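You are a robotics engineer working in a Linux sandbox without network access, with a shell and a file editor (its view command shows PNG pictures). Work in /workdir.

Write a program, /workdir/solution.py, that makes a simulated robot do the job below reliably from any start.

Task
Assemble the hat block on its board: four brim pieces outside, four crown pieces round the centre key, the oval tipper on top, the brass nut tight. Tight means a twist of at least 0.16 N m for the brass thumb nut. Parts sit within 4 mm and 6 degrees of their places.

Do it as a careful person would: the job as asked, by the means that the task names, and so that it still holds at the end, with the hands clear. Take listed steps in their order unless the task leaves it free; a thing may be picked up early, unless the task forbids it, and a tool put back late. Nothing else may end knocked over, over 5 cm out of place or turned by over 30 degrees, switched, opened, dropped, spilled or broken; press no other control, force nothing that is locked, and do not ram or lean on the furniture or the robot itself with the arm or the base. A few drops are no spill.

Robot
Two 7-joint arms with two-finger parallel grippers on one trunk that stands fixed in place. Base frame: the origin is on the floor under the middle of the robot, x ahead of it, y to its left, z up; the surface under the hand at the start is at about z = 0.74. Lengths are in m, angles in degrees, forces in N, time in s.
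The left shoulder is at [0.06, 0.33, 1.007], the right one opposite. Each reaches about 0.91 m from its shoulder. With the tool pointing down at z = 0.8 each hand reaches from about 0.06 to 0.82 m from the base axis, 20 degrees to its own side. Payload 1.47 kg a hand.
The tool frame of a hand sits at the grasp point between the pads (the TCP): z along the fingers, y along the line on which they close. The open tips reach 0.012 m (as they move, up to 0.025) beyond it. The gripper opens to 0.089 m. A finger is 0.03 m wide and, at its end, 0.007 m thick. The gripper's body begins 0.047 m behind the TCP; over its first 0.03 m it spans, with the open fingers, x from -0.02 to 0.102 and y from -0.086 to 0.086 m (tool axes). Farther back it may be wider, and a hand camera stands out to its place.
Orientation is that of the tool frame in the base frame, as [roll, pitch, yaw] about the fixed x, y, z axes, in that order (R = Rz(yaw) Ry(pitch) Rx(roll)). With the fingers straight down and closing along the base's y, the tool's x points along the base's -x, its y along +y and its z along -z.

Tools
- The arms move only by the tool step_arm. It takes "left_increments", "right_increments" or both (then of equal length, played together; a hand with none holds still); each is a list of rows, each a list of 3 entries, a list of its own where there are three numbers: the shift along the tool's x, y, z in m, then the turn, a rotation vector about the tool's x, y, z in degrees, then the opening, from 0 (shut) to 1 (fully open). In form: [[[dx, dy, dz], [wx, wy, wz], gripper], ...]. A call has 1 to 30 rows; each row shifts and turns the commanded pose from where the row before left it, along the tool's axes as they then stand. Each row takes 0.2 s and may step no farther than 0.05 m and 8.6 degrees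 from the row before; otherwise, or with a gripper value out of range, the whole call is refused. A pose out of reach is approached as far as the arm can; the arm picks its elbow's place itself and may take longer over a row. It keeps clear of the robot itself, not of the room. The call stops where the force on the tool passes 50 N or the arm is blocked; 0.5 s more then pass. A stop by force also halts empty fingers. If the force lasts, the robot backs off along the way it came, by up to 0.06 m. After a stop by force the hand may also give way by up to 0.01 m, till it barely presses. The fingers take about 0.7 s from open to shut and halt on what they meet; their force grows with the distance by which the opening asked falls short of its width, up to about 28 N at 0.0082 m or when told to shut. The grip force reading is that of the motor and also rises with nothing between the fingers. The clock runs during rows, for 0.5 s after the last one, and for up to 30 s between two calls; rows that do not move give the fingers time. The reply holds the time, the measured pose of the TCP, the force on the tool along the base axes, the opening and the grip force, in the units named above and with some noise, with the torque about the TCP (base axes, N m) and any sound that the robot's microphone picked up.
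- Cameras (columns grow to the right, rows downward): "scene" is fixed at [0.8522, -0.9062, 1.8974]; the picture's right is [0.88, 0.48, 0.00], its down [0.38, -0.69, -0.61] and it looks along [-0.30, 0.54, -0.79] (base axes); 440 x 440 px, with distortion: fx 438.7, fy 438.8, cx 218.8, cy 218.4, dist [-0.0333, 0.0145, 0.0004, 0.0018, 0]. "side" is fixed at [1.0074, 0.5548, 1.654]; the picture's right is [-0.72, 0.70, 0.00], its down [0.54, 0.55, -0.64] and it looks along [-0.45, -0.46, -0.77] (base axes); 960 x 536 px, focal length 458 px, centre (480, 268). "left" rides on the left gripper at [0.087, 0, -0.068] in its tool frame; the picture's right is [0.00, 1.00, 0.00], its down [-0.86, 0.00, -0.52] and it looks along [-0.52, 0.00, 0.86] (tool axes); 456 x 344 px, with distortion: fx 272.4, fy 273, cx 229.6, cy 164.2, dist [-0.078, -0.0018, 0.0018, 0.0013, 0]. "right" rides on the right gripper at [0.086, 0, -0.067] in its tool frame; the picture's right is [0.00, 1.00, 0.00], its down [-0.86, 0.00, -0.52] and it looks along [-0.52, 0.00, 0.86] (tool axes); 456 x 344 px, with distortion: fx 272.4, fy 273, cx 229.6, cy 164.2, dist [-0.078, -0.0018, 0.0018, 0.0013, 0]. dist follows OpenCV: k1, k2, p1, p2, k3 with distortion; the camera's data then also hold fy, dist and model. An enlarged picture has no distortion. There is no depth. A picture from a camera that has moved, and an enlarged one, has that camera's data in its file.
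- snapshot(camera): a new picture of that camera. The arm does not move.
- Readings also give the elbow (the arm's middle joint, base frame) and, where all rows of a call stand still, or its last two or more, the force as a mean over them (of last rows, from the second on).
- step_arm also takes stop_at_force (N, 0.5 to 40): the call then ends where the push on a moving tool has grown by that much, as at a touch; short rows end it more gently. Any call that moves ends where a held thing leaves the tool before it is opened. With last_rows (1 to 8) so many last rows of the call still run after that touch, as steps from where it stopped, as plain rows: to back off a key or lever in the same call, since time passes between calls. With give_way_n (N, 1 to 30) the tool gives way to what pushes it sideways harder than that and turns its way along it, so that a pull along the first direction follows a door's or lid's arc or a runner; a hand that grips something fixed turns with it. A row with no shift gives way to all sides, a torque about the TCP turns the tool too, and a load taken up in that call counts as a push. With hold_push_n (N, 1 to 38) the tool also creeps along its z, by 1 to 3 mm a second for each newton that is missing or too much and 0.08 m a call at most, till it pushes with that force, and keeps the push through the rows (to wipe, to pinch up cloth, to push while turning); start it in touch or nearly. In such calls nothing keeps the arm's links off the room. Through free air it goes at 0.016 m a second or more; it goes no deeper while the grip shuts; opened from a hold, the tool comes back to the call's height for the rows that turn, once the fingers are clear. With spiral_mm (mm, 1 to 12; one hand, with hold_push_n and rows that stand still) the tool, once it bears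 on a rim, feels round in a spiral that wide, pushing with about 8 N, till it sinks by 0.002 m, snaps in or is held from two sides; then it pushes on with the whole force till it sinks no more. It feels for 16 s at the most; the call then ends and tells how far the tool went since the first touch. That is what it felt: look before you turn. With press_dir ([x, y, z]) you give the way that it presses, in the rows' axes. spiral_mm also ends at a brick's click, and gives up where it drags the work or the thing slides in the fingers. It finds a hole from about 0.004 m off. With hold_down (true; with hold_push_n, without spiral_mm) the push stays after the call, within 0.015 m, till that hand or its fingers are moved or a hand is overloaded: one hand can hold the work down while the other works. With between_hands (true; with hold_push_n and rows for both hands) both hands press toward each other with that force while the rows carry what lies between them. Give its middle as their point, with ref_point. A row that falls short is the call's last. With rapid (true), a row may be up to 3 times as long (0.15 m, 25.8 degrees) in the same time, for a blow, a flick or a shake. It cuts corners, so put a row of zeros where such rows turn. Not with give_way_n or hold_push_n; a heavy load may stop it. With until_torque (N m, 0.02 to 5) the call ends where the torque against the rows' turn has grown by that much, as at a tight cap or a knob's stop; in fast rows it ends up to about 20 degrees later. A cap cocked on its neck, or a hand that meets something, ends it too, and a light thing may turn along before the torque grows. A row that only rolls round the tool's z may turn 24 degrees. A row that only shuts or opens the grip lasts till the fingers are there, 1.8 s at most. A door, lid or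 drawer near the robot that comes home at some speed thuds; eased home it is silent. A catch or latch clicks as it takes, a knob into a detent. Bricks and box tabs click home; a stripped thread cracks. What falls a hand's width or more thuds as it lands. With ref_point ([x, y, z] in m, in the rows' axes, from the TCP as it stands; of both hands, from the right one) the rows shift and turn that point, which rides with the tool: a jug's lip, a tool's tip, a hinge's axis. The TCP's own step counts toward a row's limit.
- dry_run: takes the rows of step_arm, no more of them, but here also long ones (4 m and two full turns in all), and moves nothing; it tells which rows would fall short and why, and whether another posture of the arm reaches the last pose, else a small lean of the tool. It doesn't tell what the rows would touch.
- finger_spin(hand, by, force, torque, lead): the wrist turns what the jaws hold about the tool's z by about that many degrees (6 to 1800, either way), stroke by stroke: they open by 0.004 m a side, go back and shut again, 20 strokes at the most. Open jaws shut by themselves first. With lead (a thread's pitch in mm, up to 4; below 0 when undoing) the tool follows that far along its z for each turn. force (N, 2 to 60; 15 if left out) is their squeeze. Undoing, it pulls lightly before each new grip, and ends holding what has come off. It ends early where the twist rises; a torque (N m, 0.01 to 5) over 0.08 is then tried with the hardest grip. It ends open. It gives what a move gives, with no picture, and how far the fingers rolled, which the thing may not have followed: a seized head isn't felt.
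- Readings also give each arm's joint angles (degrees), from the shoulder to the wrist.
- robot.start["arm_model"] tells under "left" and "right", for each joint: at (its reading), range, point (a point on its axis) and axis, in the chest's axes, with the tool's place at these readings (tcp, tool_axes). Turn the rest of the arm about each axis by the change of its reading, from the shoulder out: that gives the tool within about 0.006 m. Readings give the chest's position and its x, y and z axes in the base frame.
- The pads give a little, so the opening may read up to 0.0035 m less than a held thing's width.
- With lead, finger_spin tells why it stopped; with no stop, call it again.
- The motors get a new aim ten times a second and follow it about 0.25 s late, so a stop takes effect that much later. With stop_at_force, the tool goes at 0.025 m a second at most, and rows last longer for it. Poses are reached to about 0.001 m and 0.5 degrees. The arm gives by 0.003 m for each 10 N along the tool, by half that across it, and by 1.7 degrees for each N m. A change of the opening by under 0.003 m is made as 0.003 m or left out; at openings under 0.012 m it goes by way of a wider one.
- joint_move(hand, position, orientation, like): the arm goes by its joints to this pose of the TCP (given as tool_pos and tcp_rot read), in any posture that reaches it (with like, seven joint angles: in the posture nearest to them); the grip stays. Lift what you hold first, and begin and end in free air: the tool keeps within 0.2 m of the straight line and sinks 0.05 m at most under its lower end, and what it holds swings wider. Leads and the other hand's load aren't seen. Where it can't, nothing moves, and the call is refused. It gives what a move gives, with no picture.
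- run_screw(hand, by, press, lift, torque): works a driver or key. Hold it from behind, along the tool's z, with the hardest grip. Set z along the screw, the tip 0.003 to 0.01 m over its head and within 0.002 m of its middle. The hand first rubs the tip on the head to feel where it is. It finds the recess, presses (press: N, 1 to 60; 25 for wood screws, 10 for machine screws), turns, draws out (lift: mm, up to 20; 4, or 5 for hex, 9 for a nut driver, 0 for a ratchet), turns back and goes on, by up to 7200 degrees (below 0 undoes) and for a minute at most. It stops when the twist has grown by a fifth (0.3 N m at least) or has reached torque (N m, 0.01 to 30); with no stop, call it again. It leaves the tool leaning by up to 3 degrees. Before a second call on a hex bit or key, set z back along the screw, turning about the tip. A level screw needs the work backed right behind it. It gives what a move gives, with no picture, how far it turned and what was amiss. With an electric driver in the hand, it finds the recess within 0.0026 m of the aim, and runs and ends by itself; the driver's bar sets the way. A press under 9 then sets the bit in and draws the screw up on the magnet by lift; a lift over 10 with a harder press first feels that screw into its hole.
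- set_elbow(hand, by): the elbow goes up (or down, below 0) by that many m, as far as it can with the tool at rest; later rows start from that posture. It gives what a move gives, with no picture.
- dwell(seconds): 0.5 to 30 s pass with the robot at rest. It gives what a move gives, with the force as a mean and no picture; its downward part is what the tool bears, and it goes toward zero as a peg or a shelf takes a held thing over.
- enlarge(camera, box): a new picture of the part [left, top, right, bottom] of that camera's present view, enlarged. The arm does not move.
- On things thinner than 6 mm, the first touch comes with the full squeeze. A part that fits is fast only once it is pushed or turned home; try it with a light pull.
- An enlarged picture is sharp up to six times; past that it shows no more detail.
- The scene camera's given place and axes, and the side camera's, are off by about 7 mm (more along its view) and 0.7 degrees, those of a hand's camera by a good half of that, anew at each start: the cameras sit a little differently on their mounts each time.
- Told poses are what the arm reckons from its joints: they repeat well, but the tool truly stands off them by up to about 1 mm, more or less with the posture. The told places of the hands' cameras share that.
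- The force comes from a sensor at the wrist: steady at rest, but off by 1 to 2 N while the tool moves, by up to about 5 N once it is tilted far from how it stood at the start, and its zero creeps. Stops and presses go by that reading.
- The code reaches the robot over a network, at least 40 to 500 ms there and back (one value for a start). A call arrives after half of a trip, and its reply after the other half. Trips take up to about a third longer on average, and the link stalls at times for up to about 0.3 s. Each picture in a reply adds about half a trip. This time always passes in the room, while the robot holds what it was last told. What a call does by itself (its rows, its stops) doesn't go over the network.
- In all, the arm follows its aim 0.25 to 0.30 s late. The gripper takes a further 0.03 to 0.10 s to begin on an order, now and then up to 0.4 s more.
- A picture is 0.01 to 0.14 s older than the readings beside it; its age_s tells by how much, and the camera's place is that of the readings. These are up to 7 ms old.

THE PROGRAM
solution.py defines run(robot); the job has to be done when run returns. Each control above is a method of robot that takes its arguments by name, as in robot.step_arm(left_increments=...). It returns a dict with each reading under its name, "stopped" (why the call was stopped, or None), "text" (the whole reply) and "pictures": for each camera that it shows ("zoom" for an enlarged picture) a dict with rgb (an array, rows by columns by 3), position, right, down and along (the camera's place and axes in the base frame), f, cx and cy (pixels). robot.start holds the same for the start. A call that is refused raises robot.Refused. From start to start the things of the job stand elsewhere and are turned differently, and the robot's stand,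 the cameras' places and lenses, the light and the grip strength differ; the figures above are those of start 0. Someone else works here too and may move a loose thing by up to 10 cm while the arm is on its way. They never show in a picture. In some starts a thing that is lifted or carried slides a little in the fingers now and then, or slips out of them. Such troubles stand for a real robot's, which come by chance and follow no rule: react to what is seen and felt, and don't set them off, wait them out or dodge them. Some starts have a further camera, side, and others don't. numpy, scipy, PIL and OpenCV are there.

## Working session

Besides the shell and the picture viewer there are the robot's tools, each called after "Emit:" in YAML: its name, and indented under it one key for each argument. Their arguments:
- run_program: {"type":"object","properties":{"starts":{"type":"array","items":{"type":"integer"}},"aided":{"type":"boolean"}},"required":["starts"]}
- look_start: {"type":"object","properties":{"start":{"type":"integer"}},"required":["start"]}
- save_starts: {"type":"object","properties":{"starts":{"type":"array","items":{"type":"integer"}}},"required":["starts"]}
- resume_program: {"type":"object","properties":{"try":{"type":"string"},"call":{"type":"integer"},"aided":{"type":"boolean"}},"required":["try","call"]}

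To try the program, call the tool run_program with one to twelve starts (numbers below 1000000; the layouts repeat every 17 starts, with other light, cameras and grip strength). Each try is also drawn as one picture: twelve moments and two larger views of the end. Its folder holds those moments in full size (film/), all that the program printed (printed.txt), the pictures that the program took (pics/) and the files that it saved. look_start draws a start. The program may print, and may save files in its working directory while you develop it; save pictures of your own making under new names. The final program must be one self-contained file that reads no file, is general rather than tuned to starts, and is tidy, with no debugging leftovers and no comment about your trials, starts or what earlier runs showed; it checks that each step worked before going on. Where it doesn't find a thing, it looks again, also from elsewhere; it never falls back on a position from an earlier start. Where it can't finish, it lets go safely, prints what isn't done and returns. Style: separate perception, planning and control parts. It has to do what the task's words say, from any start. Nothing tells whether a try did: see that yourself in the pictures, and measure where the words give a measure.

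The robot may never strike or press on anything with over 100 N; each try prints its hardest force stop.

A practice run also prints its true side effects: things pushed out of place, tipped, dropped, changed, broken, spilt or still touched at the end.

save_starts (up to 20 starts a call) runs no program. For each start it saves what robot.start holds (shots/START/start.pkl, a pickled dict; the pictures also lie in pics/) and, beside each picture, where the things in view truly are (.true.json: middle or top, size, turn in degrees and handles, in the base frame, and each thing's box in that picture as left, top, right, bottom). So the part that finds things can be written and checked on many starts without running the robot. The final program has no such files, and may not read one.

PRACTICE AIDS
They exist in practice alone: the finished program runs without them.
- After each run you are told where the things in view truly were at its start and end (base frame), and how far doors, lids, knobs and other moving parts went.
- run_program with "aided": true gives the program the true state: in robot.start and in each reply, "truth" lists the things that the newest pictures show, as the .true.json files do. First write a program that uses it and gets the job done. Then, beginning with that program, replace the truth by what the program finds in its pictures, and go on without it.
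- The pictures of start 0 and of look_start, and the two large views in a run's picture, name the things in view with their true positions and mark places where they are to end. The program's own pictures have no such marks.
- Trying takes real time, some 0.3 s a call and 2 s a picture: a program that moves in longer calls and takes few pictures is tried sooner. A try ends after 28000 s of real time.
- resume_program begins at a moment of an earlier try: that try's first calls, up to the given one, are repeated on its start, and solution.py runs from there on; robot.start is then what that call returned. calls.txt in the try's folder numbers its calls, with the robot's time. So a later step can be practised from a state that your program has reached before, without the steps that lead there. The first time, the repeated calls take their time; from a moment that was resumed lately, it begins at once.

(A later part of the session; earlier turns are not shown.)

```bash
cd /workdir && cat src/3_planning.py
```

```text
# ======================================================================================
# Planning
# ======================================================================================

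SHOULDERS = {"left": np.array([0.06, 0.33, 1.007]), "right": np.array([0.06, -0.33, 1.007])}
SIDES = {"left": 1, "right": -1}
UPPER_ARM, FOREARM, WRIST_OFFSET, TOOL_LENGTH = 0.2977, 0.3512, 0.076, 0.247
ARM_FOLDED = 0.15
TWIST_LIMIT = 150 * DEG
TRAVEL_Z = TABLE_Z + 0.18


def heading_of(hand, point):
    x, y = point[:2] - SHOULDERS[hand][:2]
    return np.arctan2(y, x)


def wrist_span(hand, pose):
    """The vector from the shoulder to the wrist, and how far the last joint is twisted."""
    axis = pose[:3, 2]
    flange = pose[:3, 3] - TOOL_LENGTH * axis - SHOULDERS[hand]
    out = flange - 0.15 * UP
    out = unit(out - (out @ axis) * axis)
    twist = np.arctan2(np.cross(pose[:3, 0], out) @ axis, out @ pose[:3, 0])
    return flange - WRIST_OFFSET * out, twist


def reach_to_spare(hand, pose):
    """How far a tool pose lies within the arm's reach; negative where it is out of it."""
    span, twist = wrist_span(hand, pose)
    if abs(twist) > TWIST_LIMIT:
        return -1.0
    return min(UPPER_ARM + FOREARM - np.linalg.norm(span), np.linalg.norm(span[:2]) - ARM_FOLDED + 0.04)


def pulled_in(hand, pose, spare=0.012):
    """The pose, moved level towards or away from the shoulder as far as it takes to be in reach."""
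    for _ in range(4):
        span = wrist_span(hand, pose)[0]
        longest = np.sqrt(max((UPPER_ARM + FOREARM - spare) ** 2 - span[2] ** 2, 0.04))
        length = np.linalg.norm(span[:2])
        pose = shifted(pose, unit(span * (1, 1, 0)) * (np.clip(length, ARM_FOLDED - 0.035, longest) - length))
    return pose


def posture(hand, pose):
    """Rough joint angles, in degrees, that reach a tool pose with the elbow up."""
    span, twist = wrist_span(hand, pose)
    length = np.clip(np.linalg.norm(span), 0.14, UPPER_ARM + FOREARM - 0.001)
    elbow = np.arccos((UPPER_ARM ** 2 + FOREARM ** 2 - length ** 2) / (2 * UPPER_ARM * FOREARM))
    lift = np.arccos((UPPER_ARM ** 2 + length ** 2 - FOREARM ** 2) / (2 * UPPER_ARM * length))
    shoulder = np.arctan2(np.hypot(*span[:2]), span[2]) - lift - 10.2 * DEG
    bend = 202.9 * DEG - elbow
    lean = np.arctan2(pose[:2, 2] @ unit(span[:2]), -pose[2, 2])
    heading = np.arctan2(span[1], span[0])
    side = SIDES[hand]
    return np.array([-side * heading, shoulder, 0, bend, 0, np.pi - shoulder - bend - lean, side * twist]) / DEG


def swing(hand, start, end, shares):
    """Poses on the way from start to end, round the shoulder and never through the last joint's stop."""
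    def polar(pose):
        yaw, tilt = split_turn(pose)
        heading = heading_of(hand, pose[:3, 3])
        radius = np.linalg.norm(pose[:2, 3] - SHOULDERS[hand][:2])
        return np.r_[radius, heading, pose[2, 3], wrap(yaw - heading), tilt]

    first, last = polar(start), polar(end)
    poses = []
    for radius, heading, z, twist, *tilt in first + np.outer(shares, last - first):
        x, y = SHOULDERS[hand][:2] + radius * np.array([np.cos(heading), np.sin(heading)])
        poses.append(tool_pose((x, y, z), heading + twist) @ make_pose(turn=tilt))
    return poses


def rise(hand, pose, load=None):
    """Poses from this one up to where the gripper, and a load given in its frame, pass over everything."""
    points = gripper_solid(0).vertices if load is None else np.r_[gripper_solid(0).vertices, load.corners]
    height = TRAVEL_Z - apply(pose, points)[:, 2].min()
    steps = np.linspace(0, height, int(height / 0.03) + 2)[1:] if height > 2 * MM else []
    return [pulled_in(hand, shifted(pose, step * UP), 0.005 + 0.05 * step) for step in steps]


def parking(hand):
    return tool_pose((0.27, 0.58 * SIDES[hand], 1.1), 50 * DEG * SIDES[hand])


def viewpoint(hand, target, distance, twist, pitch=CAMERA_LEAN):
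    """A tool pose from which the hand's camera looks at a point; at full pitch it looks straight down."""
    pose = tool_pose((0, 0, 0), heading_of(hand, np.asarray(target)) + twist, pitch)
    sight = apply(pose, CAMERA_SIGHT)
    return pulled_in(hand, shifted(pose, target - distance * sight - apply(pose, CAMERA_IN_TOOL)), 0.03)


def survey_views(hand, round_number=0):
    """Viewpoints that cover a hand's half of the table; each round has other ones."""
    side = SIDES[hand]
    stations = ((0.34, 0.47, 0.48, 65, 31), (0.62, 0.50, 0.48, -30, 31), (0.70, 0.25, 0.46, 25, 31),
                (0.48, 0.33, 0.38, 0, 31), (0.40, 0.10, 0.46, -70, 31), (0.44, 0.22, 0.42, -135, 5),
                (0.50, 0.28, 0.42, 125, 5))
    jitter = np.random.default_rng(round_number).uniform(-1, 1, (len(stations), 3)) * (round_number > 0)
    return [viewpoint(hand, (x + 0.08 * dx, side * (y + 0.1 * dy), TABLE_Z), distance,
                      side * np.clip(twist + 30 * turn, -135, 135) * DEG, pitch * DEG)
            for (x, y, distance, twist, pitch), (dx, dy, turn) in zip(stations, jitter)]


def views_around(hand, point, level):
    """Viewpoints round a point of the table; with a level tool for a hand that holds something."""
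    return [viewpoint(hand, (point[0], point[1], TABLE_Z), 0.42 if level else 0.46, twist * DEG, 0 if level else pitch * DEG)
            for twist, pitch in ((-50, 20), (0, 31), (50, 20))]


def overview(hand, scene):
    """A viewpoint over the board that shows all of it."""
    target = scene.board.pose[:3, 3] + 0.025 * UP
    views = [viewpoint(hand, target, 0.36, twist * DEG, pitch * DEG) for pitch in (31, 22, 12) for twist in (0, 90, -90)]
    misses = [np.linalg.norm(np.cross(apply(inverse(view), target) - CAMERA_IN_TOOL, CAMERA_SIGHT)) for view in views]
    return views[np.argmin(np.maximum(misses, 0.02))]


def nearest_hand(point):
    return min(HANDS, key=lambda hand: np.linalg.norm(point[:2] - SHOULDERS[hand][:2]))


class Grip:
    """A way to hold a part: the tool's pose in the part's frame and the part's width there."""

    def __init__(self, pose, width, cost):
        self.pose, self.width, self.cost = pose, width, cost


def grip_sites(shape):
    """Where an upright part can be pinched: middle, closing direction, width, heights of tips and wall, cost."""
    if shape in (LONG_BRIM, SHORT_BRIM):
        a, b = (BRIM_INNER + BRIM_WIDTH / 2 - 0.5) * MM
        for off in (0, 8, -8, 16, -16, 22, -22):
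            t = (off + (90 if shape is LONG_BRIM else 0)) * DEG
            middle = np.array([a * np.cos(t), b * np.sin(t)]) - shape.seat[:2]
            yield middle, np.arctan2(a * np.sin(t), b * np.cos(t)), 51 * MM, 9.7 * MM, 20 * MM, abs(off) / 16
    elif shape is SHORT_CROWN:
        yield (-4 * MM, 0), np.pi / 2, 54 * MM, 60 * MM, 95 * MM, 0
    elif shape is LONG_CROWN:
        for x in (0, 13.8, -13.8):
            yield (x * MM, 2.9 * MM), np.pi / 2, 52.8 * MM, 45.5 * MM, 100 * MM, abs(x) / 40
    elif shape is KEY:
        yield (0, 0), np.pi / 2, 21.6 * MM, 102.8 * MM, 117 * MM, 0
        yield (0, 0), 0, 29.6 * MM, 102.8 * MM, 117 * MM, 0.2
    elif shape is TIPPER:
        yield (0, 0), np.pi / 2, 52 * MM, 3 * MM, 13 * MM, 0
    else:
        for closing in np.arange(0, np.pi, np.pi / 8):
            yield (0, 0), closing, 38.2 * MM, 4 * MM, 17.5 * MM, 0


def pinch(middle, closing, width, tips, wall, pitch, roll=0.0):
    """The tool pose whose pads reach down to the given height and bear on the wall about its middle."""
    pose = tool_pose((0, 0, 0), closing - np.pi / 2, pitch, roll)
    x, z = np.meshgrid(np.linspace(-PAD_HALF_WIDTH, PAD_HALF_WIDTH, 31), tip_reach(width) - np.arange(38) * MM)
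    pad = apply(pose, np.c_[x.ravel(), np.zeros(x.size), z.ravel()])
    lift = tips + abs(np.sin(roll)) * (width / 2 + 8 * MM) - pad[:, 2].min()
    bearing = pad[pad[:, 2] <= pad[:, 2].min() + wall - tips].mean(axis=0)
    return shifted(pose, (middle[0] - bearing[0], middle[1] - bearing[1], lift))


@lru_cache(maxsize=None)
def grips_for(shape, fetching):
    """Grips on an upright part, best first. For fetching it, the tool may also lean sideways."""
    grips, skin = [], gripper_solid(0.05).skin
    body = skin[skin[:, 2] < -0.045][::3]
    for middle, closing, width, tips, wall, cost in grip_sites(shape):
        pitches = (0,) if shape is NUT and not fetching else (0, 8, -8, 15, -15, 22, 30, 38)
        rolls = (0, 7, -7, 13, -13) if fetching else (0,)
        for flip, pitch, roll in itertools.product((0, np.pi), pitches, rolls):
            low = min(tips, 4 * MM) if roll and tips < 0.02 else tips
            pose = pinch(middle, closing + flip, width, low, wall, pitch * DEG, roll * DEG)
            if shape.distance(apply(pose, body)).min() > 2 * MM:
                grips.append(Grip(pose, width, cost + abs(pitch) / 20 + (pitch / 30) ** 2 + abs(roll) / 3))
    return sorted(grips, key=lambda grip: grip.cost)


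def passable(hand, tool, gap, obstacles, load, margin, straight):
    """Whether the gripper can stand at a pose, and leave it upwards, at first straight, with its load."""
    if min(reach_to_spare(hand, shifted(tool, height * UP)) for height in (0, straight)) < 6 * MM:
        return False
    near = [thing for thing in obstacles if np.linalg.norm((thing.middle - tool[:3, 3])[:2]) < thing.shape.radius + 0.25]
    for pose in [tool, shifted(tool, 12 * MM * UP), *rise(hand, tool, load)]:
        points = apply(pose, gripper_solid(gap).skin)
        if points[:, 2].min() < TABLE_Z + 1.5 * MM or any(thing.distance(points) < margin for thing in near):
            return False
        aside = np.linalg.norm((pose - tool)[:2, 3]) > MM
        if aside and any(thing.distance(apply(pose, load.skin)) < 4 * MM for thing in near):
            return False
    return True


def opening_for(hand, thing, grip, obstacles, cramped):
    """The opening with which the fingers can come down on a part, or None if there is no way."""
    tool, load = thing.pose @ grip.pose, Thing(thing.shape, inverse(grip.pose))
    others = [other for other in obstacles if other is not thing]
    for spare, margin in ((11, 3), (6, 3), (4, 2), (2.5, 0.7))[:4 if cramped else 2]:
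        gap = grip.width + 2 * spare * MM
        if passable(hand, tool, gap, others, load, margin * MM, approach_height(thing.shape)):
            return gap
    return None


def approach_height(shape):
    """How far above its grip the tool stands when the fingertips are just clear of the part."""
    return 0.055 if shape in (SHORT_CROWN, LONG_CROWN) else 0.04


def hover_height(shape):
    """How far above its seat a part is clear of all that it has to fit into."""
    return {KEY: SPINDLE_TOP - FLOOR + 6, TIPPER: 40, NUT: 22}.get(shape, 29) * MM


def way_in(shape, seat):
    """Poses that lead a part from its hovering place into its seat.

    Pieces that go between two others come down further out and close in from the side, which eases
    those into place. Crown pieces end against the lip, which leaves the most room for the key; the long
    ones lean outwards on their outer foot so that the gripper's body passes the spindle.
    """
    hover = hover_height(shape) / MM
    way = {LONG_CROWN: ((2.8, hover), (2.8, 11), (-0.5, 10), (0, 9), (0, 3), (0.5, 2), (0.5, 0)),
           SHORT_BRIM: ((3.3, hover), (3.3, 11), (-0.3, 10), (0, 9), (0, 0)),
           NUT: ((0, hover), (0, 15), (0, THREAD_START)),
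           SHORT_CROWN: ((-0.4, hover), (-0.4, 12), (-0.4, 3), (0.9, 2), (0.9, 0)),
           KEY: ((0, hover), (0, hover - 14), (0, 106), (0, 92), (0, 50), (0, 8), (0, 0))
           }.get(shape, ((0, hover), (0, 11), (0, 0)))
    lean = turned(np.eye(4), (-3 * DEG * (shape is LONG_CROWN), 0, 0), (0, shape.high[1], 0))
    outward = unit(shape.seat * (1, 1, 0))
    return [seat @ make_pose((out * outward + height * UP) * MM) @ lean for out, height in way]


RELEASE_SPARE = 2.5 * MM


def can_seat(hand, shape, grip, seat, scene, margin=0.7 * MM):
    """Whether a part that is held with this grip can be put on that seat; the nut also has to be spun there."""
    load = Thing(shape, inverse(grip.pose))
    tool = way_in(shape, seat)[-1] @ grip.pose
    if shape is NUT and (abs(wrist_span(hand, tool)[1]) > 60 * DEG or np.linalg.norm(load.middle[:2]) > 3 * MM
                         or np.pi - lean_of(grip.pose) > 4 * DEG):
        return False
    return passable(hand, tool, grip.width + 2 * RELEASE_SPARE, scene.things, load, margin, hover_height(shape))


def strain(hand, pose):
    """A cost for working near the end of the arm's reach or of its last joint's range."""
    twist = abs(wrist_span(hand, pose)[1])
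    return max(0, 1 - reach_to_spare(hand, pose) / 0.03) + 0.3 * (twist / TWIST_LIMIT) ** 4


class Move:
    """A plan to take a part with a hand and bring it to a goal: its seat, or a place on the table."""

    def __init__(self, hand, thing, grip, opening, goal, seating):
        self.hand, self.thing, self.grip, self.opening = hand, thing, grip, opening
        self.goal, self.seating = goal, seating


def takes(thing, fetching, failures):
    """Each hand and grip that reach a part, with a cost that grows with their past failures."""
    for hand, grip in itertools.product(HANDS, grips_for(thing.shape, fetching)):
        if failures[hand, grip] < 3 and reach_to_spare(hand, thing.pose @ grip.pose) > 0:
            cost = grip.cost + strain(hand, thing.pose @ grip.pose) + 0.3 * (hand != nearest_hand(thing.middle))
            yield cost + max(0, failures[hand, grip] - 1), hand, grip


def plan_seating(scene, things, failures, cramped=False):
    """The best way to bring one of these parts straight to a seat, or None."""
    options = [(cost + strain(hand, seat @ grip.pose), hand, thing, grip, seat)
               for thing in things for seat in scene.free_seats(thing.shape)
               for cost, hand, grip in takes(thing, False, failures) if reach_to_spare(hand, seat @ grip.pose) > 0]
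    for _, hand, thing, grip, seat in sorted(options, key=lambda option: option[0]):
        if can_seat(hand, thing.shape, grip, seat, scene.without(thing)):
            opening = opening_for(hand, thing, grip, scene.things, cramped)
            if opening:
                return Move(hand, thing, grip, opening, seat, True)
    return None


def free_places(scene, shape, near):
    """Points with room for a part, inside the area where things have stood, the nearest first."""
    area = ConvexHull(np.concatenate(scene.haunts)).equations
    spots = np.mgrid[0.25:0.8:0.03, -0.6:0.6:0.03].reshape(2, -1).T
    size = np.linalg.norm(shape.vertices[:, :2], axis=1).max()
    spots = spots[(spots @ area[:, :2].T + area[:, 2]).max(axis=1) < -0.6 * size]
    for thing in scene.things:
        outline = ConvexHull(thing.corners[:, :2]).equations
        spots = spots[(spots @ outline[:, :2].T + outline[:, 2]).max(axis=1) > size + 0.015]
    return spots[np.argsort(np.linalg.norm(spots - near[:2], axis=1))]


def places_to_put(scene, hand, shape, grip):
    """Poses on the table, well within the hand's reach, at which it can put down a part with this grip."""
    load = Thing(shape, inverse(grip.pose))
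    for spot in free_places(scene, shape, (scene.board.middle + SHOULDERS[hand]) / 2)[:120:3]:
        for twist in (0, 45, -45, 90, -90, 130, -130):
            yaw = heading_of(hand, spot) + twist * DEG - split_turn(grip.pose)[0]
            place = flat_pose(*spot, TABLE_Z, yaw)
            if passable(hand, place @ grip.pose, grip.width + 0.014, scene.things, load, 3 * MM, 0.03):
                yield place


def handy_place(scene, hand, shape, grip, wanted=()):
    """A place for a part in the hand such that it, or else a wanted one, can then go to its seat; or None."""
    for place in itertools.islice(places_to_put(scene, hand, shape, grip), 60):
        after = copy.copy(scene)
        after.loose = [*scene.loose, Thing(shape, place)]
        if plan_seating(after, wanted or after.loose[-1:], Counter()):
            return place
    return None


def plan_shift(scene, thing, failures, cramped, wanted=()):
    """A way to move a part to a handy place on the table, or None."""
    options = ((hand, grip, opening_for(hand, thing, grip, scene.things, cramped))
               for _, hand, grip in sorted(takes(thing, True, failures), key=lambda option: option[0]))
    for hand, grip, opening in itertools.islice((option for option in options if option[2]), 3):
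        place = handy_place(scene.without(thing), hand, thing.shape, grip, wanted)
        if place is not None:
            return Move(hand, thing, grip, opening, place, False)
    return None


def possible_moves(scene, shape, failures):
    """Moves towards mounting a part of this shape, the most direct first; None stands for each that fails.

    A loose part that lies on the board is dealt with first. Last comes clearing another part out of the way.
    """
    strays = [thing for thing in scene.loose if thing.corners[:, 2].min() > TABLE_Z + 0.01]
    things = strays or [thing for thing in scene.loose if thing.shape is shape]
    for cramped in (False, True)[bool(strays):]:
        yield plan_seating(scene, [thing for thing in things if thing.shape is shape], failures, cramped)
        for thing in things:
            yield plan_shift(scene, thing, failures, cramped)
    for other in scene.loose:
        if other not in things and plan_seating(scene.without(other), things, failures):
            yield plan_shift(scene, other, failures, True, wanted=things)
```

```bash
cd /workdir && cat src/4_control.py
```

```text
# ======================================================================================
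# Control
# ======================================================================================

TIGHTENING_TORQUE = 0.25
NUT_GAP = 0.06


class Arm:
    """One arm with its gripper and its camera."""

    def __init__(self, rig, hand):
        self.rig, self.robot, self.hand = rig, rig.robot, hand
        self.camera = Camera()
        self.opening = min(1.0, self.gap / FULL_GAP)
        self.load = None
        self.aim = self.pose

    @property
    def pose(self):
        turn = Rotation.from_euler("xyz", self.rig.readings[self.hand + "_tcp_rot"], degrees=True)
        return make_pose(self.rig.readings[self.hand + "_tool_pos"], turn.as_rotvec())

    @property
    def gap(self):
        return self.rig.readings[self.hand + "_finger_gap"]

    @property
    def force(self):
        return np.array(self.rig.readings[self.hand + "_wrist_force"])

    def held(self):
        """The load as a thing in the base frame, in a list; an empty list without one."""
        return [Thing(self.load.shape, self.pose @ self.load.pose)] if self.load else []

    def call(self, tool, **arguments):
        """Calls one of the robot's tools that move. Returns why it stopped, or None."""
        try:
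            reply = getattr(self.robot, tool)(**arguments)
        except self.robot.Refused as refusal:
            raise Trouble(f"the robot refused a move ({refusal})") from None
        self.rig.readings.update(reply)
        self.aim = self.pose
        stopped = reply["stopped"]
        if self.load and self.gap > 0.012 and "left the tool" in (stopped or ""):
            self.step([self.aim] * 3)
        if self.load and self.gap < 0.012:
            self.load = None
            raise Trouble("the part left the fingers")
        return stopped

    def step(self, poses, **options):
        """Steps through poses. The arm's aim is kept track of, as it is steadier than the pose reached."""
        steps = [inverse(first) @ second for first, second in zip([self.aim, *poses], poses)]
        rows = [[step[:3, 3].tolist(), (turn_between(np.eye(4), step) / DEG).tolist(), self.opening] for step in steps]
        trust = min(1.0, 0.4 + pose_gap(self.aim, poses[-1])[0] / 0.05)
        stopped = self.call("step_arm", **{self.hand + "_increments": rows}, **options)
        distance, angle = pose_gap(self.pose, poses[-1])
        if not stopped and distance < 3 * MM and angle < 0.8 * DEG:
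            self.aim = trued(shifted(poses[-1], trust * (self.pose - poses[-1])[:3, 3]))
        return stopped

    def _rows_needed(self, target, stride, turn):
        path = swing(self.hand, self.aim, target, np.linspace(0, 1, 9))
        distance, angle = np.sum([pose_gap(first, second) for first, second in zip(path, path[1:])], axis=0)
        return max(1, int(np.ceil(max(distance / stride, angle / turn))))

    def glide(self, target):
        """Moves through free air, starting and ending gently."""
        stride, turn = (0.02, 5 * DEG) if self.load else (0.03, 5.3 * DEG)
        legs = (self._rows_needed(target, stride, turn) + 27) // 28
        for end in swing(self.hand, self.aim, target, np.arange(1, legs + 1) / legs):
            shares = np.linspace(0, 1, min(self._rows_needed(end, stride, turn) + 1, 30) + 1)[1:]
            stopped = self.step(swing(self.hand, self.aim, end, shares ** 2 * (3 - 2 * shares)))
            if stopped:
                raise Trouble(f"a move was stopped ({stopped})")
        if pose_gap(self.pose, target)[0] > 0.012:
            raise Trouble("the hand fell short of its aim")

    def feel(self, target, stride=4 * MM, force=5.0):
        """Moves slowly until it gets there or touches something. Returns whether it touched."""
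        legs = (self._rows_needed(target, stride, 2 * DEG) + 28) // 29
        for end in swing(self.hand, self.aim, target, np.arange(1, legs + 1) / legs):
            count = min(self._rows_needed(end, stride, 2 * DEG), 30)
            stopped = self.step(swing(self.hand, self.aim, end, np.arange(1, count + 1) / count), stop_at_force=force)
            if stopped and "force" not in stopped:
                raise Trouble(f"a move was stopped ({stopped})")
            if stopped:
                return True
        return False

    def creep(self, target):
        """Moves slowly through a space that ought to be free."""
        if self.feel(target):
            raise Touch("the hand touched something on its way")

    def wiggle(self):
        """Bears down lightly, feels round in a small spiral and straightens up. Returns whether the load sank."""
        before = self.pose
        self.step([self.aim], hold_push_n=7, spiral_mm=3, press_dir=(-UP @ self.aim[:3, :3]).tolist())
        self.aim = self.pose
        self.feel(turned(self.aim, turn_between(self.aim, before), self.held()[0].pose[:3, 3]))
        return self.pose[2, 3] < before[2, 3] - 2.5 * MM

    def spin(self, degrees):
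        """Turns the nut between the jaws along its thread and opens them. Returns whether it has become tight."""
        self.load = None
        stopped = self.call("finger_spin", hand=self.hand, by=degrees, force=15, torque=TIGHTENING_TORQUE,
                            lead=float(np.copysign(THREAD_LEAD, degrees)))
        self.set_gap(NUT_GAP)
        return "torque" in (stopped or "")

    def square_up(self, target):
        """Turns the tool as exactly as it goes; a small error is shaken off by turning away and back."""
        for _ in range(4):
            miss = turn_between(self.pose, target)
            if np.linalg.norm(miss) < 0.22 * DEG:
                return
            away = turned(target, -unit(miss) * 0.8 * DEG, target[:3, 3])
            self.step([away, away, target], stop_at_force=5)

    def toward(self, goal):
        """The tool's aim, shifted without turning so that the middle of the load's underside is at a goal's."""
        lever = self.pose[:3, :3] @ self.load.pose[:3, 3]
        return shifted(self.aim, goal[:3, 3] - lever - self.aim[:3, 3])

    def jump(self, target):
        """Goes by the joints from one high pose to another, which also puts the elbow back up."""
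        turn = Rotation.from_matrix(target[:3, :3]).as_euler("xyz", degrees=True)
        stopped = self.call("joint_move", hand=self.hand, position=target[:3, 3].tolist(), orientation=turn.tolist(),
                            like=posture(self.hand, target).tolist())
        if stopped:
            raise Trouble(f"a move was stopped ({stopped})")

    def ascend(self):
        """Rises to where the hand and its load pass over everything."""
        path = rise(self.hand, self.pose, self.load)
        straight = [pose for pose in path if np.linalg.norm((pose - self.pose)[:2, 3]) < MM]
        for pose in straight[-1:] + path[len(straight):][-1:]:
            self.glide(pose)

    def travel(self, target):
        """Goes over everything to a high pose, or to the high pose above a low one. An empty hand opens."""
        self.rig.make_room(self)
        self.ascend()
        above = ([target] + rise(self.hand, target, self.load))[-1]
        if self.load:
            self.glide(above)
            return
        self.opening = 1.0
        try:
            self.glide(pulled_in(self.hand, shifted(self.pose, max(0, 1.0 - self.pose[2, 3]) * UP)))
            self.jump(pulled_in(self.hand, shifted(above, max(0, 1.0 - above[2, 3]) * UP), 0.02))
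        except Trouble:
            self.glide(above)

    def descend(self, target):
        """Comes down from above to a pose near other things."""
        path = rise(self.hand, target, self.load)
        straight = [pose for pose in path if np.linalg.norm((pose - target)[:2, 3]) < MM]
        for pose in path[-1:]:
            self.glide(pose)
        for pose in straight[-1:] if len(straight) < len(path) else []:
            self.creep(pose)
        self.creep(target)

    def set_gap(self, gap):
        self.opening = float(np.clip(gap / FULL_GAP, 0, 1))
        self.step([self.aim])

    def let_go(self, spare):
        self.load = None
        self.set_gap(self.gap + 2 * spare + 1.5 * MM)

    def look(self, detail=None, tiles=1, past_load=False):
        """A view from the hand's camera and, for points of detail, enlarged ones of them."""
        screens = [apply(self.pose, cloud) for cloud in gripper_solid(self.gap).in_view]
        screens += [apply(held.pose, cloud) for held in self.held() if past_load for cloud in held.shape.corners]
        whole = View(self.camera, self.robot.snapshot(camera=self.hand)["pictures"][self.hand], screens)
        boxes = [] if detail is None else whole.boxes_round(detail, tiles)
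        pictures = [self.robot.enlarge(camera=self.hand, box=box)["pictures"]["zoom"] for box in boxes]
        return [whole] + [View(self.camera, picture, screens) for picture in pictures]


class Rig:
    """The robot: its latest readings and its two arms, of which one works at a time."""

    def __init__(self, robot):
        self.robot, self.readings = robot, dict(robot.start)
        self.arms = {hand: Arm(self, hand) for hand in HANDS}

    def make_room(self, arm):
        for other in self.arms.values():
            if other is not arm:
                self.park(other)

    def park(self, arm):
        if pose_gap(arm.pose, parking(arm.hand))[0] > 0.03:
            arm.ascend()
            try:
                arm.jump(parking(arm.hand))
            except Trouble:
                arm.glide(parking(arm.hand))

    def tour(self, hand, viewpoints):
        """Pictures from as many of the viewpoints as the hand can get to."""
        arm, views = self.arms[hand], []
        for pose in viewpoints:
            try:
                arm.travel(pose)
            except Trouble as trouble:
                print(f"A viewpoint was left out: {trouble}.")
            views += arm.look(past_load=True)
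        return views
```

```bash
cd /workdir && cat src/5_job.py; cat dev/build.sh
```

```text
# ======================================================================================
# The job
# ======================================================================================

class Job:
    """Finds the parts and mounts them one by one, looking again whenever something is amiss."""

    PATIENCE = 10
    NUDGES = np.array([(0, 0, 0), (0, 0, 0), (0.8, 0, 0), (-0.8, 0, 0), (0, 0.8, 0), (0, -0.8, 0)]) * MM

    def __init__(self, robot):
        self.rig, self.scene = Rig(robot), Scene()
        self.arm, self.grip = self.rig.arms["right"], None
        self.failures = Counter()
        self.rounds = 0
        self.tight = False

    def work(self):
        """Goes on step by step until the nut is tight, taking stock anew after each trouble."""
        self.get_bearings()
        setbacks = Counter()
        while not self.tight:
            try:
                if setbacks:
                    self.take_stock()
                self.inspect()
                while not self.tight:
                    self.advance()
            except Trouble as trouble:
                setbacks[len(self.scene.mounted)] += 1
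                if setbacks[len(self.scene.mounted)] > self.PATIENCE:
                    raise Impasse(trouble) from None
                print(f"Looking again, because {trouble}.")

    def advance(self):
        shapes = self.unmounted()
        if not shapes:
            self.tighten()
            return
        move = self.plan(shapes[0])
        self.arm, self.grip = self.rig.arms[move.hand], move.grip
        self.failures[move.hand, move.grip] += 1
        self.take(move)
        if move.seating:
            self.seat(move.goal)
        else:
            self.put_down(move.goal)
        self.failures.clear()

    def unmounted(self):
        shapes = list(PARTS)
        for thing in self.scene.mounted:
            shapes.remove(thing.shape)
        return shapes

    def finish(self):
        """Leaves the hands empty and clear of the work, and says what is not done."""
        steps = [self.put_aside] * 3 + [partial(self.rig.park, arm) for arm in self.rig.arms.values()]
        for step in steps:
            try:
                step()
            except Trouble as trouble:
                print(f"While clearing away, {trouble}.")
        for shape in self.unmounted():
            print(f"Not done: a {shape.name} is not on the board.")
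        print("The hat block is assembled and its nut is tight." if self.tight else "Not done: the nut is not tight.")

    # Looking

    def survey(self):
        views = [view for hand in HANDS for view in self.rig.tour(hand, survey_views(hand, self.rounds))]
        self.rounds += 1
        return views

    def get_bearings(self):
        """Calibrates the hands' cameras on the things on the table and finds those things."""
        views = self.survey()
        for arm in self.rig.arms.values():
            arm.camera.tint = table_tint([view for view in views if view.camera is arm.camera])
        calibrate(views, guess_things(views, [LONG_BRIM, LONG_CROWN, SHORT_BRIM] * 2), (12, 9, 6, 4, 3, 2))
        self.scene.update(views)
        calibrate(views, self.scene.things, (3, 2, 1.5, 1))
        if set(self.scene.missing()) - {HAT}:
            self.search()

    def look_around(self, point):
        """Looks at the table round a point from three sides. Returns whether the board's place is known."""
        arm = self.arm
        return self.scene.update(self.rig.tour(arm.hand, views_around(arm.hand, point, bool(arm.load))), arm.held())

    def search(self):
        """Looks over the whole table, each time from other places, until the board and the next part are found."""
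        for _ in range(3):
            board_known = self.scene.update(self.survey())
            missing = Counter(self.scene.missing())
            lacking = [shape for shape in self.unmounted()[:1] if missing[shape] == self.unmounted().count(shape)]
            if board_known and not lacking:
                return
        raise Impasse(f"the {lacking[0].name if board_known else BOARD.name} was not found")

    def take_stock(self):
        """Frees the hand and finds out where everything is now."""
        point = self.arm.pose[:3, 3]
        self.put_aside()
        if not self.look_around(point) or set(self.scene.missing()) - {HAT}:
            self.search()

    def inspect(self, newest=None):
        """Checks from above that the board is where it was and that the parts on it are in their places."""
        scene = self.scene
        self.arm.travel(overview(self.arm.hand, scene))
        views = self.arm.look(scene.board.corners, tiles=2)
        if not scene.measure_assembly(views, turn=1 if newest else 3, newest=newest):
            raise Trouble("the board is not where it was")
        for thing in scene.mounted:
            sure = sureness(views, thing, scene.things)
            covered = thing.shape is KEY and thing is not scene.mounted[-1]
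            if not covered and sure is not None and sure < (0.35 if thing is newest else 0.2):
                scene.mounted.remove(thing)
                raise Trouble(f"the {thing.shape.name} is not seen in its seat")
        if newest and (np.array(scene.misfit(newest)) > (3 * MM, 4 * DEG)).any():
            scene.mounted.remove(newest)
            scene.loose.append(newest)
            raise Trouble(f"the {newest.shape.name} does not sit well")

    def plan(self, shape):
        if not any(thing.shape is shape for thing in self.scene.loose):
            self.search()
        move = next(filter(None, possible_moves(self.scene, shape, self.failures)), None)
        if not move:
            self.failures.clear()
            self.scene.loose = [thing for thing in self.scene.loose if thing.shape is not shape]
            raise Trouble(f"no way was found to take the {shape.name}")
        return move

    # Handling

    def take(self, move):
        """Looks at the part from close by, grips it and lifts it."""
        arm, thing, grip = self.arm, move.thing, move.grip
        approach = approach_height(thing.shape)
        above = shifted(thing.pose @ grip.pose, approach * UP)
        arm.travel(above)
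        arm.glide(([above] + rise(arm.hand, above))[-1])
        sure = self.scene.measure_loose(arm.look(), thing)
        if sure is not None and sure < LOOSE_SURE:
            raise Trouble(f"the {thing.shape.name} is not where it was")
        arm.set_gap(move.opening)
        arm.descend(shifted(thing.pose @ grip.pose, approach * UP))
        if (self.scene.measure_loose(arm.look(), thing, spread=0.4) or 0) < LOOSE_SURE:
            raise Trouble(f"the {thing.shape.name} is not where it was")
        arm.creep(shifted(thing.pose @ grip.pose, (approach - 0.012) * UP))
        arm.creep(thing.pose @ grip.pose)
        arm.set_gap(0)
        if abs(arm.gap + 1.5 * MM - grip.width) > 5 * MM:
            arm.set_gap(move.opening)
            raise Trouble(f"the fingers did not close on the {thing.shape.name} as they should")
        self.scene.loose.remove(thing)
        arm.load = Thing(thing.shape, inverse(arm.pose) @ thing.pose)
        arm.glide(shifted(arm.aim, 0.02 * UP))

    def check_load(self, views):
        """Measures how the part lies in the fingers. Returns whether it was made out there."""
        held, = self.arm.held()
        if measure_held(views, held, self.arm.pose, self.scene.things) < 0.35:
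            return False
        self.arm.load.pose = inverse(self.arm.pose) @ held.pose
        return True

    def present_grip(self):
        return Grip(inverse(self.arm.load.pose), self.grip.width, 0)

    def aim(self, goal):
        """Measures the part and the board from where the hand stands. Returns the seat, or None if the board has gone."""
        arm, shape = self.arm, self.arm.load.shape
        views = arm.look(np.r_[Thing(shape, goal).corners, arm.held()[0].corners])
        if not self.check_load(views):
            raise Trouble(f"the {shape.name} is not seen in the fingers")
        if not self.scene.measure_assembly(views, arm.held()):
            return None
        seat = self.nearest_seat(goal)
        if not can_seat(arm.hand, shape, self.present_grip(), seat, self.scene, margin=-1.5 * MM):
            raise Trouble(f"the {shape.name} has to be gripped anew")
        if shape is TIPPER:
            key = self.scene.mounted[-1].pose
            seat = flat_pose(*key[:2, 3], seat[2, 3], yaw_of(seat) + wrap(2 * (yaw_of(key) - yaw_of(seat))) / 2)
        return seat

    def nearest_seat(self, goal):
        return min(self.scene.free_seats(self.arm.load.shape), key=lambda seat: sum(pose_gap(seat, goal)))

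    def hover(self, goal):
        """Carries the part to just above its seat, following the board if that was moved. Returns the seat."""
        arm, shape = self.arm, self.arm.load.shape
        for _ in range(4):
            try:
                for go in (arm.travel, arm.descend):
                    go(way_in(shape, goal)[0] @ inverse(arm.load.pose))
                    seat = self.aim(goal)
                    if seat is None:
                        goal = self.follow_board(goal)
                        break
                    goal = seat
                else:
                    return goal
            except Touch:
                print(f"The {shape.name} touched something on its way down; lifting it again.")
        raise Trouble(f"the {shape.name} could not be brought over its seat")

    def follow_board(self, goal):
        """Finds the board anew with a part in the hand. Returns where that seat is now."""
        arm, scene = self.arm, self.scene
        print("The board is not where it was.")
        if not self.look_around(scene.board.middle) or not arm.load:
            raise Trouble("the board is not where it was")
        scene.measure_assembly(arm.look(scene.board.corners, tiles=2), arm.held(), turn=3)
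        return self.nearest_seat(goal)

    def seat(self, goal):
        """Lowers the part in the hand into its seat, trying a little to each side if it does not go in."""
        arm, shape = self.arm, self.arm.load.shape
        goal = self.hover(goal)
        for nudge in self.NUDGES:
            top, *way = way_in(shape, goal @ make_pose(nudge))
            ready = shifted(top, -2 * MM * UP) @ inverse(arm.load.pose)
            arm.creep(ready)
            arm.square_up(ready)
            self.lower(way)
            self.check_load(arm.look())
            held, = arm.held()
            heights = held.corners[:, 2] - Thing(shape, way[-1]).corners[:, 2]
            if heights.mean() < 2.5 * MM and heights.max() < 5 * MM:
                place = (goal if shape in ON_SPINDLE else held.pose)[:2, 3]
                self.leave_seated(Thing(shape, flat_pose(*place, way[-1][2, 3] if shape is NUT else goal[2, 3],
                                                         yaw_of(held.pose))))
                return
            print(f"The {shape.name} did not go in; trying again.")
            arm.glide(arm.toward(top))
            goal = self.aim(goal)
            if goal is None:
                raise Trouble("the board is not where it was")
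        raise Trouble(f"the {shape.name} would not go into its seat")

    def lower(self, way):
        """Follows the way in until the part is down. Where it is held up, it feels round for the opening.

        A part that fits closely round another is first pressed harder, in case it only rubs.
        """
        arm, found = self.arm, np.zeros(3)

        def above(pose):
            return arm.held()[0].pose[2, 3] > pose[2, 3] + 1.8 * MM

        for pose in [*way[:-1], shifted(way[-1], -3 * MM * UP)]:
            pose = shifted(pose, found)
            if arm.toward(pose)[2, 3] > arm.pose[2, 3] + 2 * MM or not arm.feel(arm.toward(pose), 1.5 * MM, 4):
                continue
            if not above(way[-1]):
                return
            if arm.load.shape in (KEY, TIPPER):
                arm.feel(arm.toward(pose), 1.2 * MM, 9)
            if above(pose) and above(way[-1]):
                if not arm.wiggle():
                    return
                found += (arm.held()[0].pose - pose)[:3, 3] * (1, 1, 0)

    def leave_seated(self, thing):
        """Lets go of a part in its seat and checks it. The nut is given its first turn instead."""
        self.scene.mounted.append(thing)
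        if thing.shape is NUT:
            self.arm.spin(360)
            return
        self.arm.let_go(RELEASE_SPARE)
        self.arm.creep(shifted(self.arm.aim, approach_height(thing.shape) * UP))
        self.inspect(thing)

    def put_down(self, place):
        """Stands the part in the hand on the table."""
        arm, shape = self.arm, self.arm.load.shape
        arm.travel(shifted(place @ inverse(arm.load.pose), 0.02 * UP))
        self.check_load(arm.look())
        tool = place @ inverse(arm.load.pose)
        arm.descend(shifted(tool, 0.05 * UP))
        if not arm.feel(shifted(tool, 0.01 * UP)):
            arm.feel(shifted(tool, -0.02 * UP), 1.5 * MM, 4)
        self.scene.add([Thing(shape, place)])
        arm.let_go(6 * MM)
        arm.creep(shifted(arm.aim, approach_height(shape) * UP))

    def put_aside(self):
        """Puts down what a trouble has left in the hand, if possible where it can be taken anew."""
        arm = self.arm
        if arm.load:
            arm.ascend()
            self.check_load(arm.look())
            shape, grip = arm.load.shape, self.present_grip()
            place = handy_place(self.scene, arm.hand, shape, grip)
            if place is None:
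                place = next(places_to_put(self.scene, arm.hand, shape, grip), None)
            if place is None:
                spot = free_places(self.scene, shape, SHOULDERS[arm.hand] + (0.4, 0, 0))[0]
                place = flat_pose(*spot, TABLE_Z, heading_of(arm.hand, spot) - split_turn(grip.pose)[0])
            self.put_down(place)

    def nut_height(self):
        """Measures how far the nut still has to go down the spindle."""
        nut = self.scene.mounted[-1]
        height = self.scene.measure_nut(self.arm.look(nut.corners))
        if height is None:
            self.scene.mounted.remove(nut)
            raise Trouble("the nut is not on the spindle")
        return height

    def reach_for_nut(self):
        """Sets the open jaws round the nut on the spindle."""
        arm, nut = self.arm, self.scene.mounted[-1]
        near = np.linalg.norm(arm.pose[:3, 3] - nut.middle) < 0.04
        position = nut.pose[:3, 3] + self.grip.pose[2, 3] * UP
        tool = tool_pose(position, split_turn(arm.pose)[0] if near else heading_of(arm.hand, position))
        if not near:
            arm.travel(tool)
            arm.set_gap(NUT_GAP)
            arm.descend(tool)
        elif pose_gap(arm.pose, tool)[0] > MM:
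            arm.creep(tool)

    def tighten(self):
        """Runs the nut down until it is tight, measuring after each spell of turning how far it has come."""
        arm = self.arm
        self.reach_for_nut()
        for _ in range(6):
            height = self.nut_height()
            self.reach_for_nut()
            if arm.spin(int(np.clip(360 * height / (THREAD_LEAD * MM) + 700, 700, 1300))):
                break
        else:
            raise Trouble("the nut does not get tight")
        if self.nut_height() > 2.5 * MM:
            arm.spin(-720)
            raise Trouble("the nut bound before it was down")
        arm.creep(shifted(arm.aim, approach_height(NUT) * UP))
        self.inspect()
        self.tight = True


def run(robot):
    job = Job(robot)
    try:
        job.work()
    except Impasse as impasse:
        print(f"Giving up, because {impasse}.")
    finally:
        job.finish()
#!/bin/sh
# build.sh [debug [state.pkl]]: concatenates src/ into solution.py
cd /workdir; cat src/*.py > solution.py
[ "$1" = debug ] && { echo "_RESUME = '$2'" >> solution.py; cat dev/debug.py >> solution.py; }
python3 -c "import solution" && rm -rf __pycache__
```

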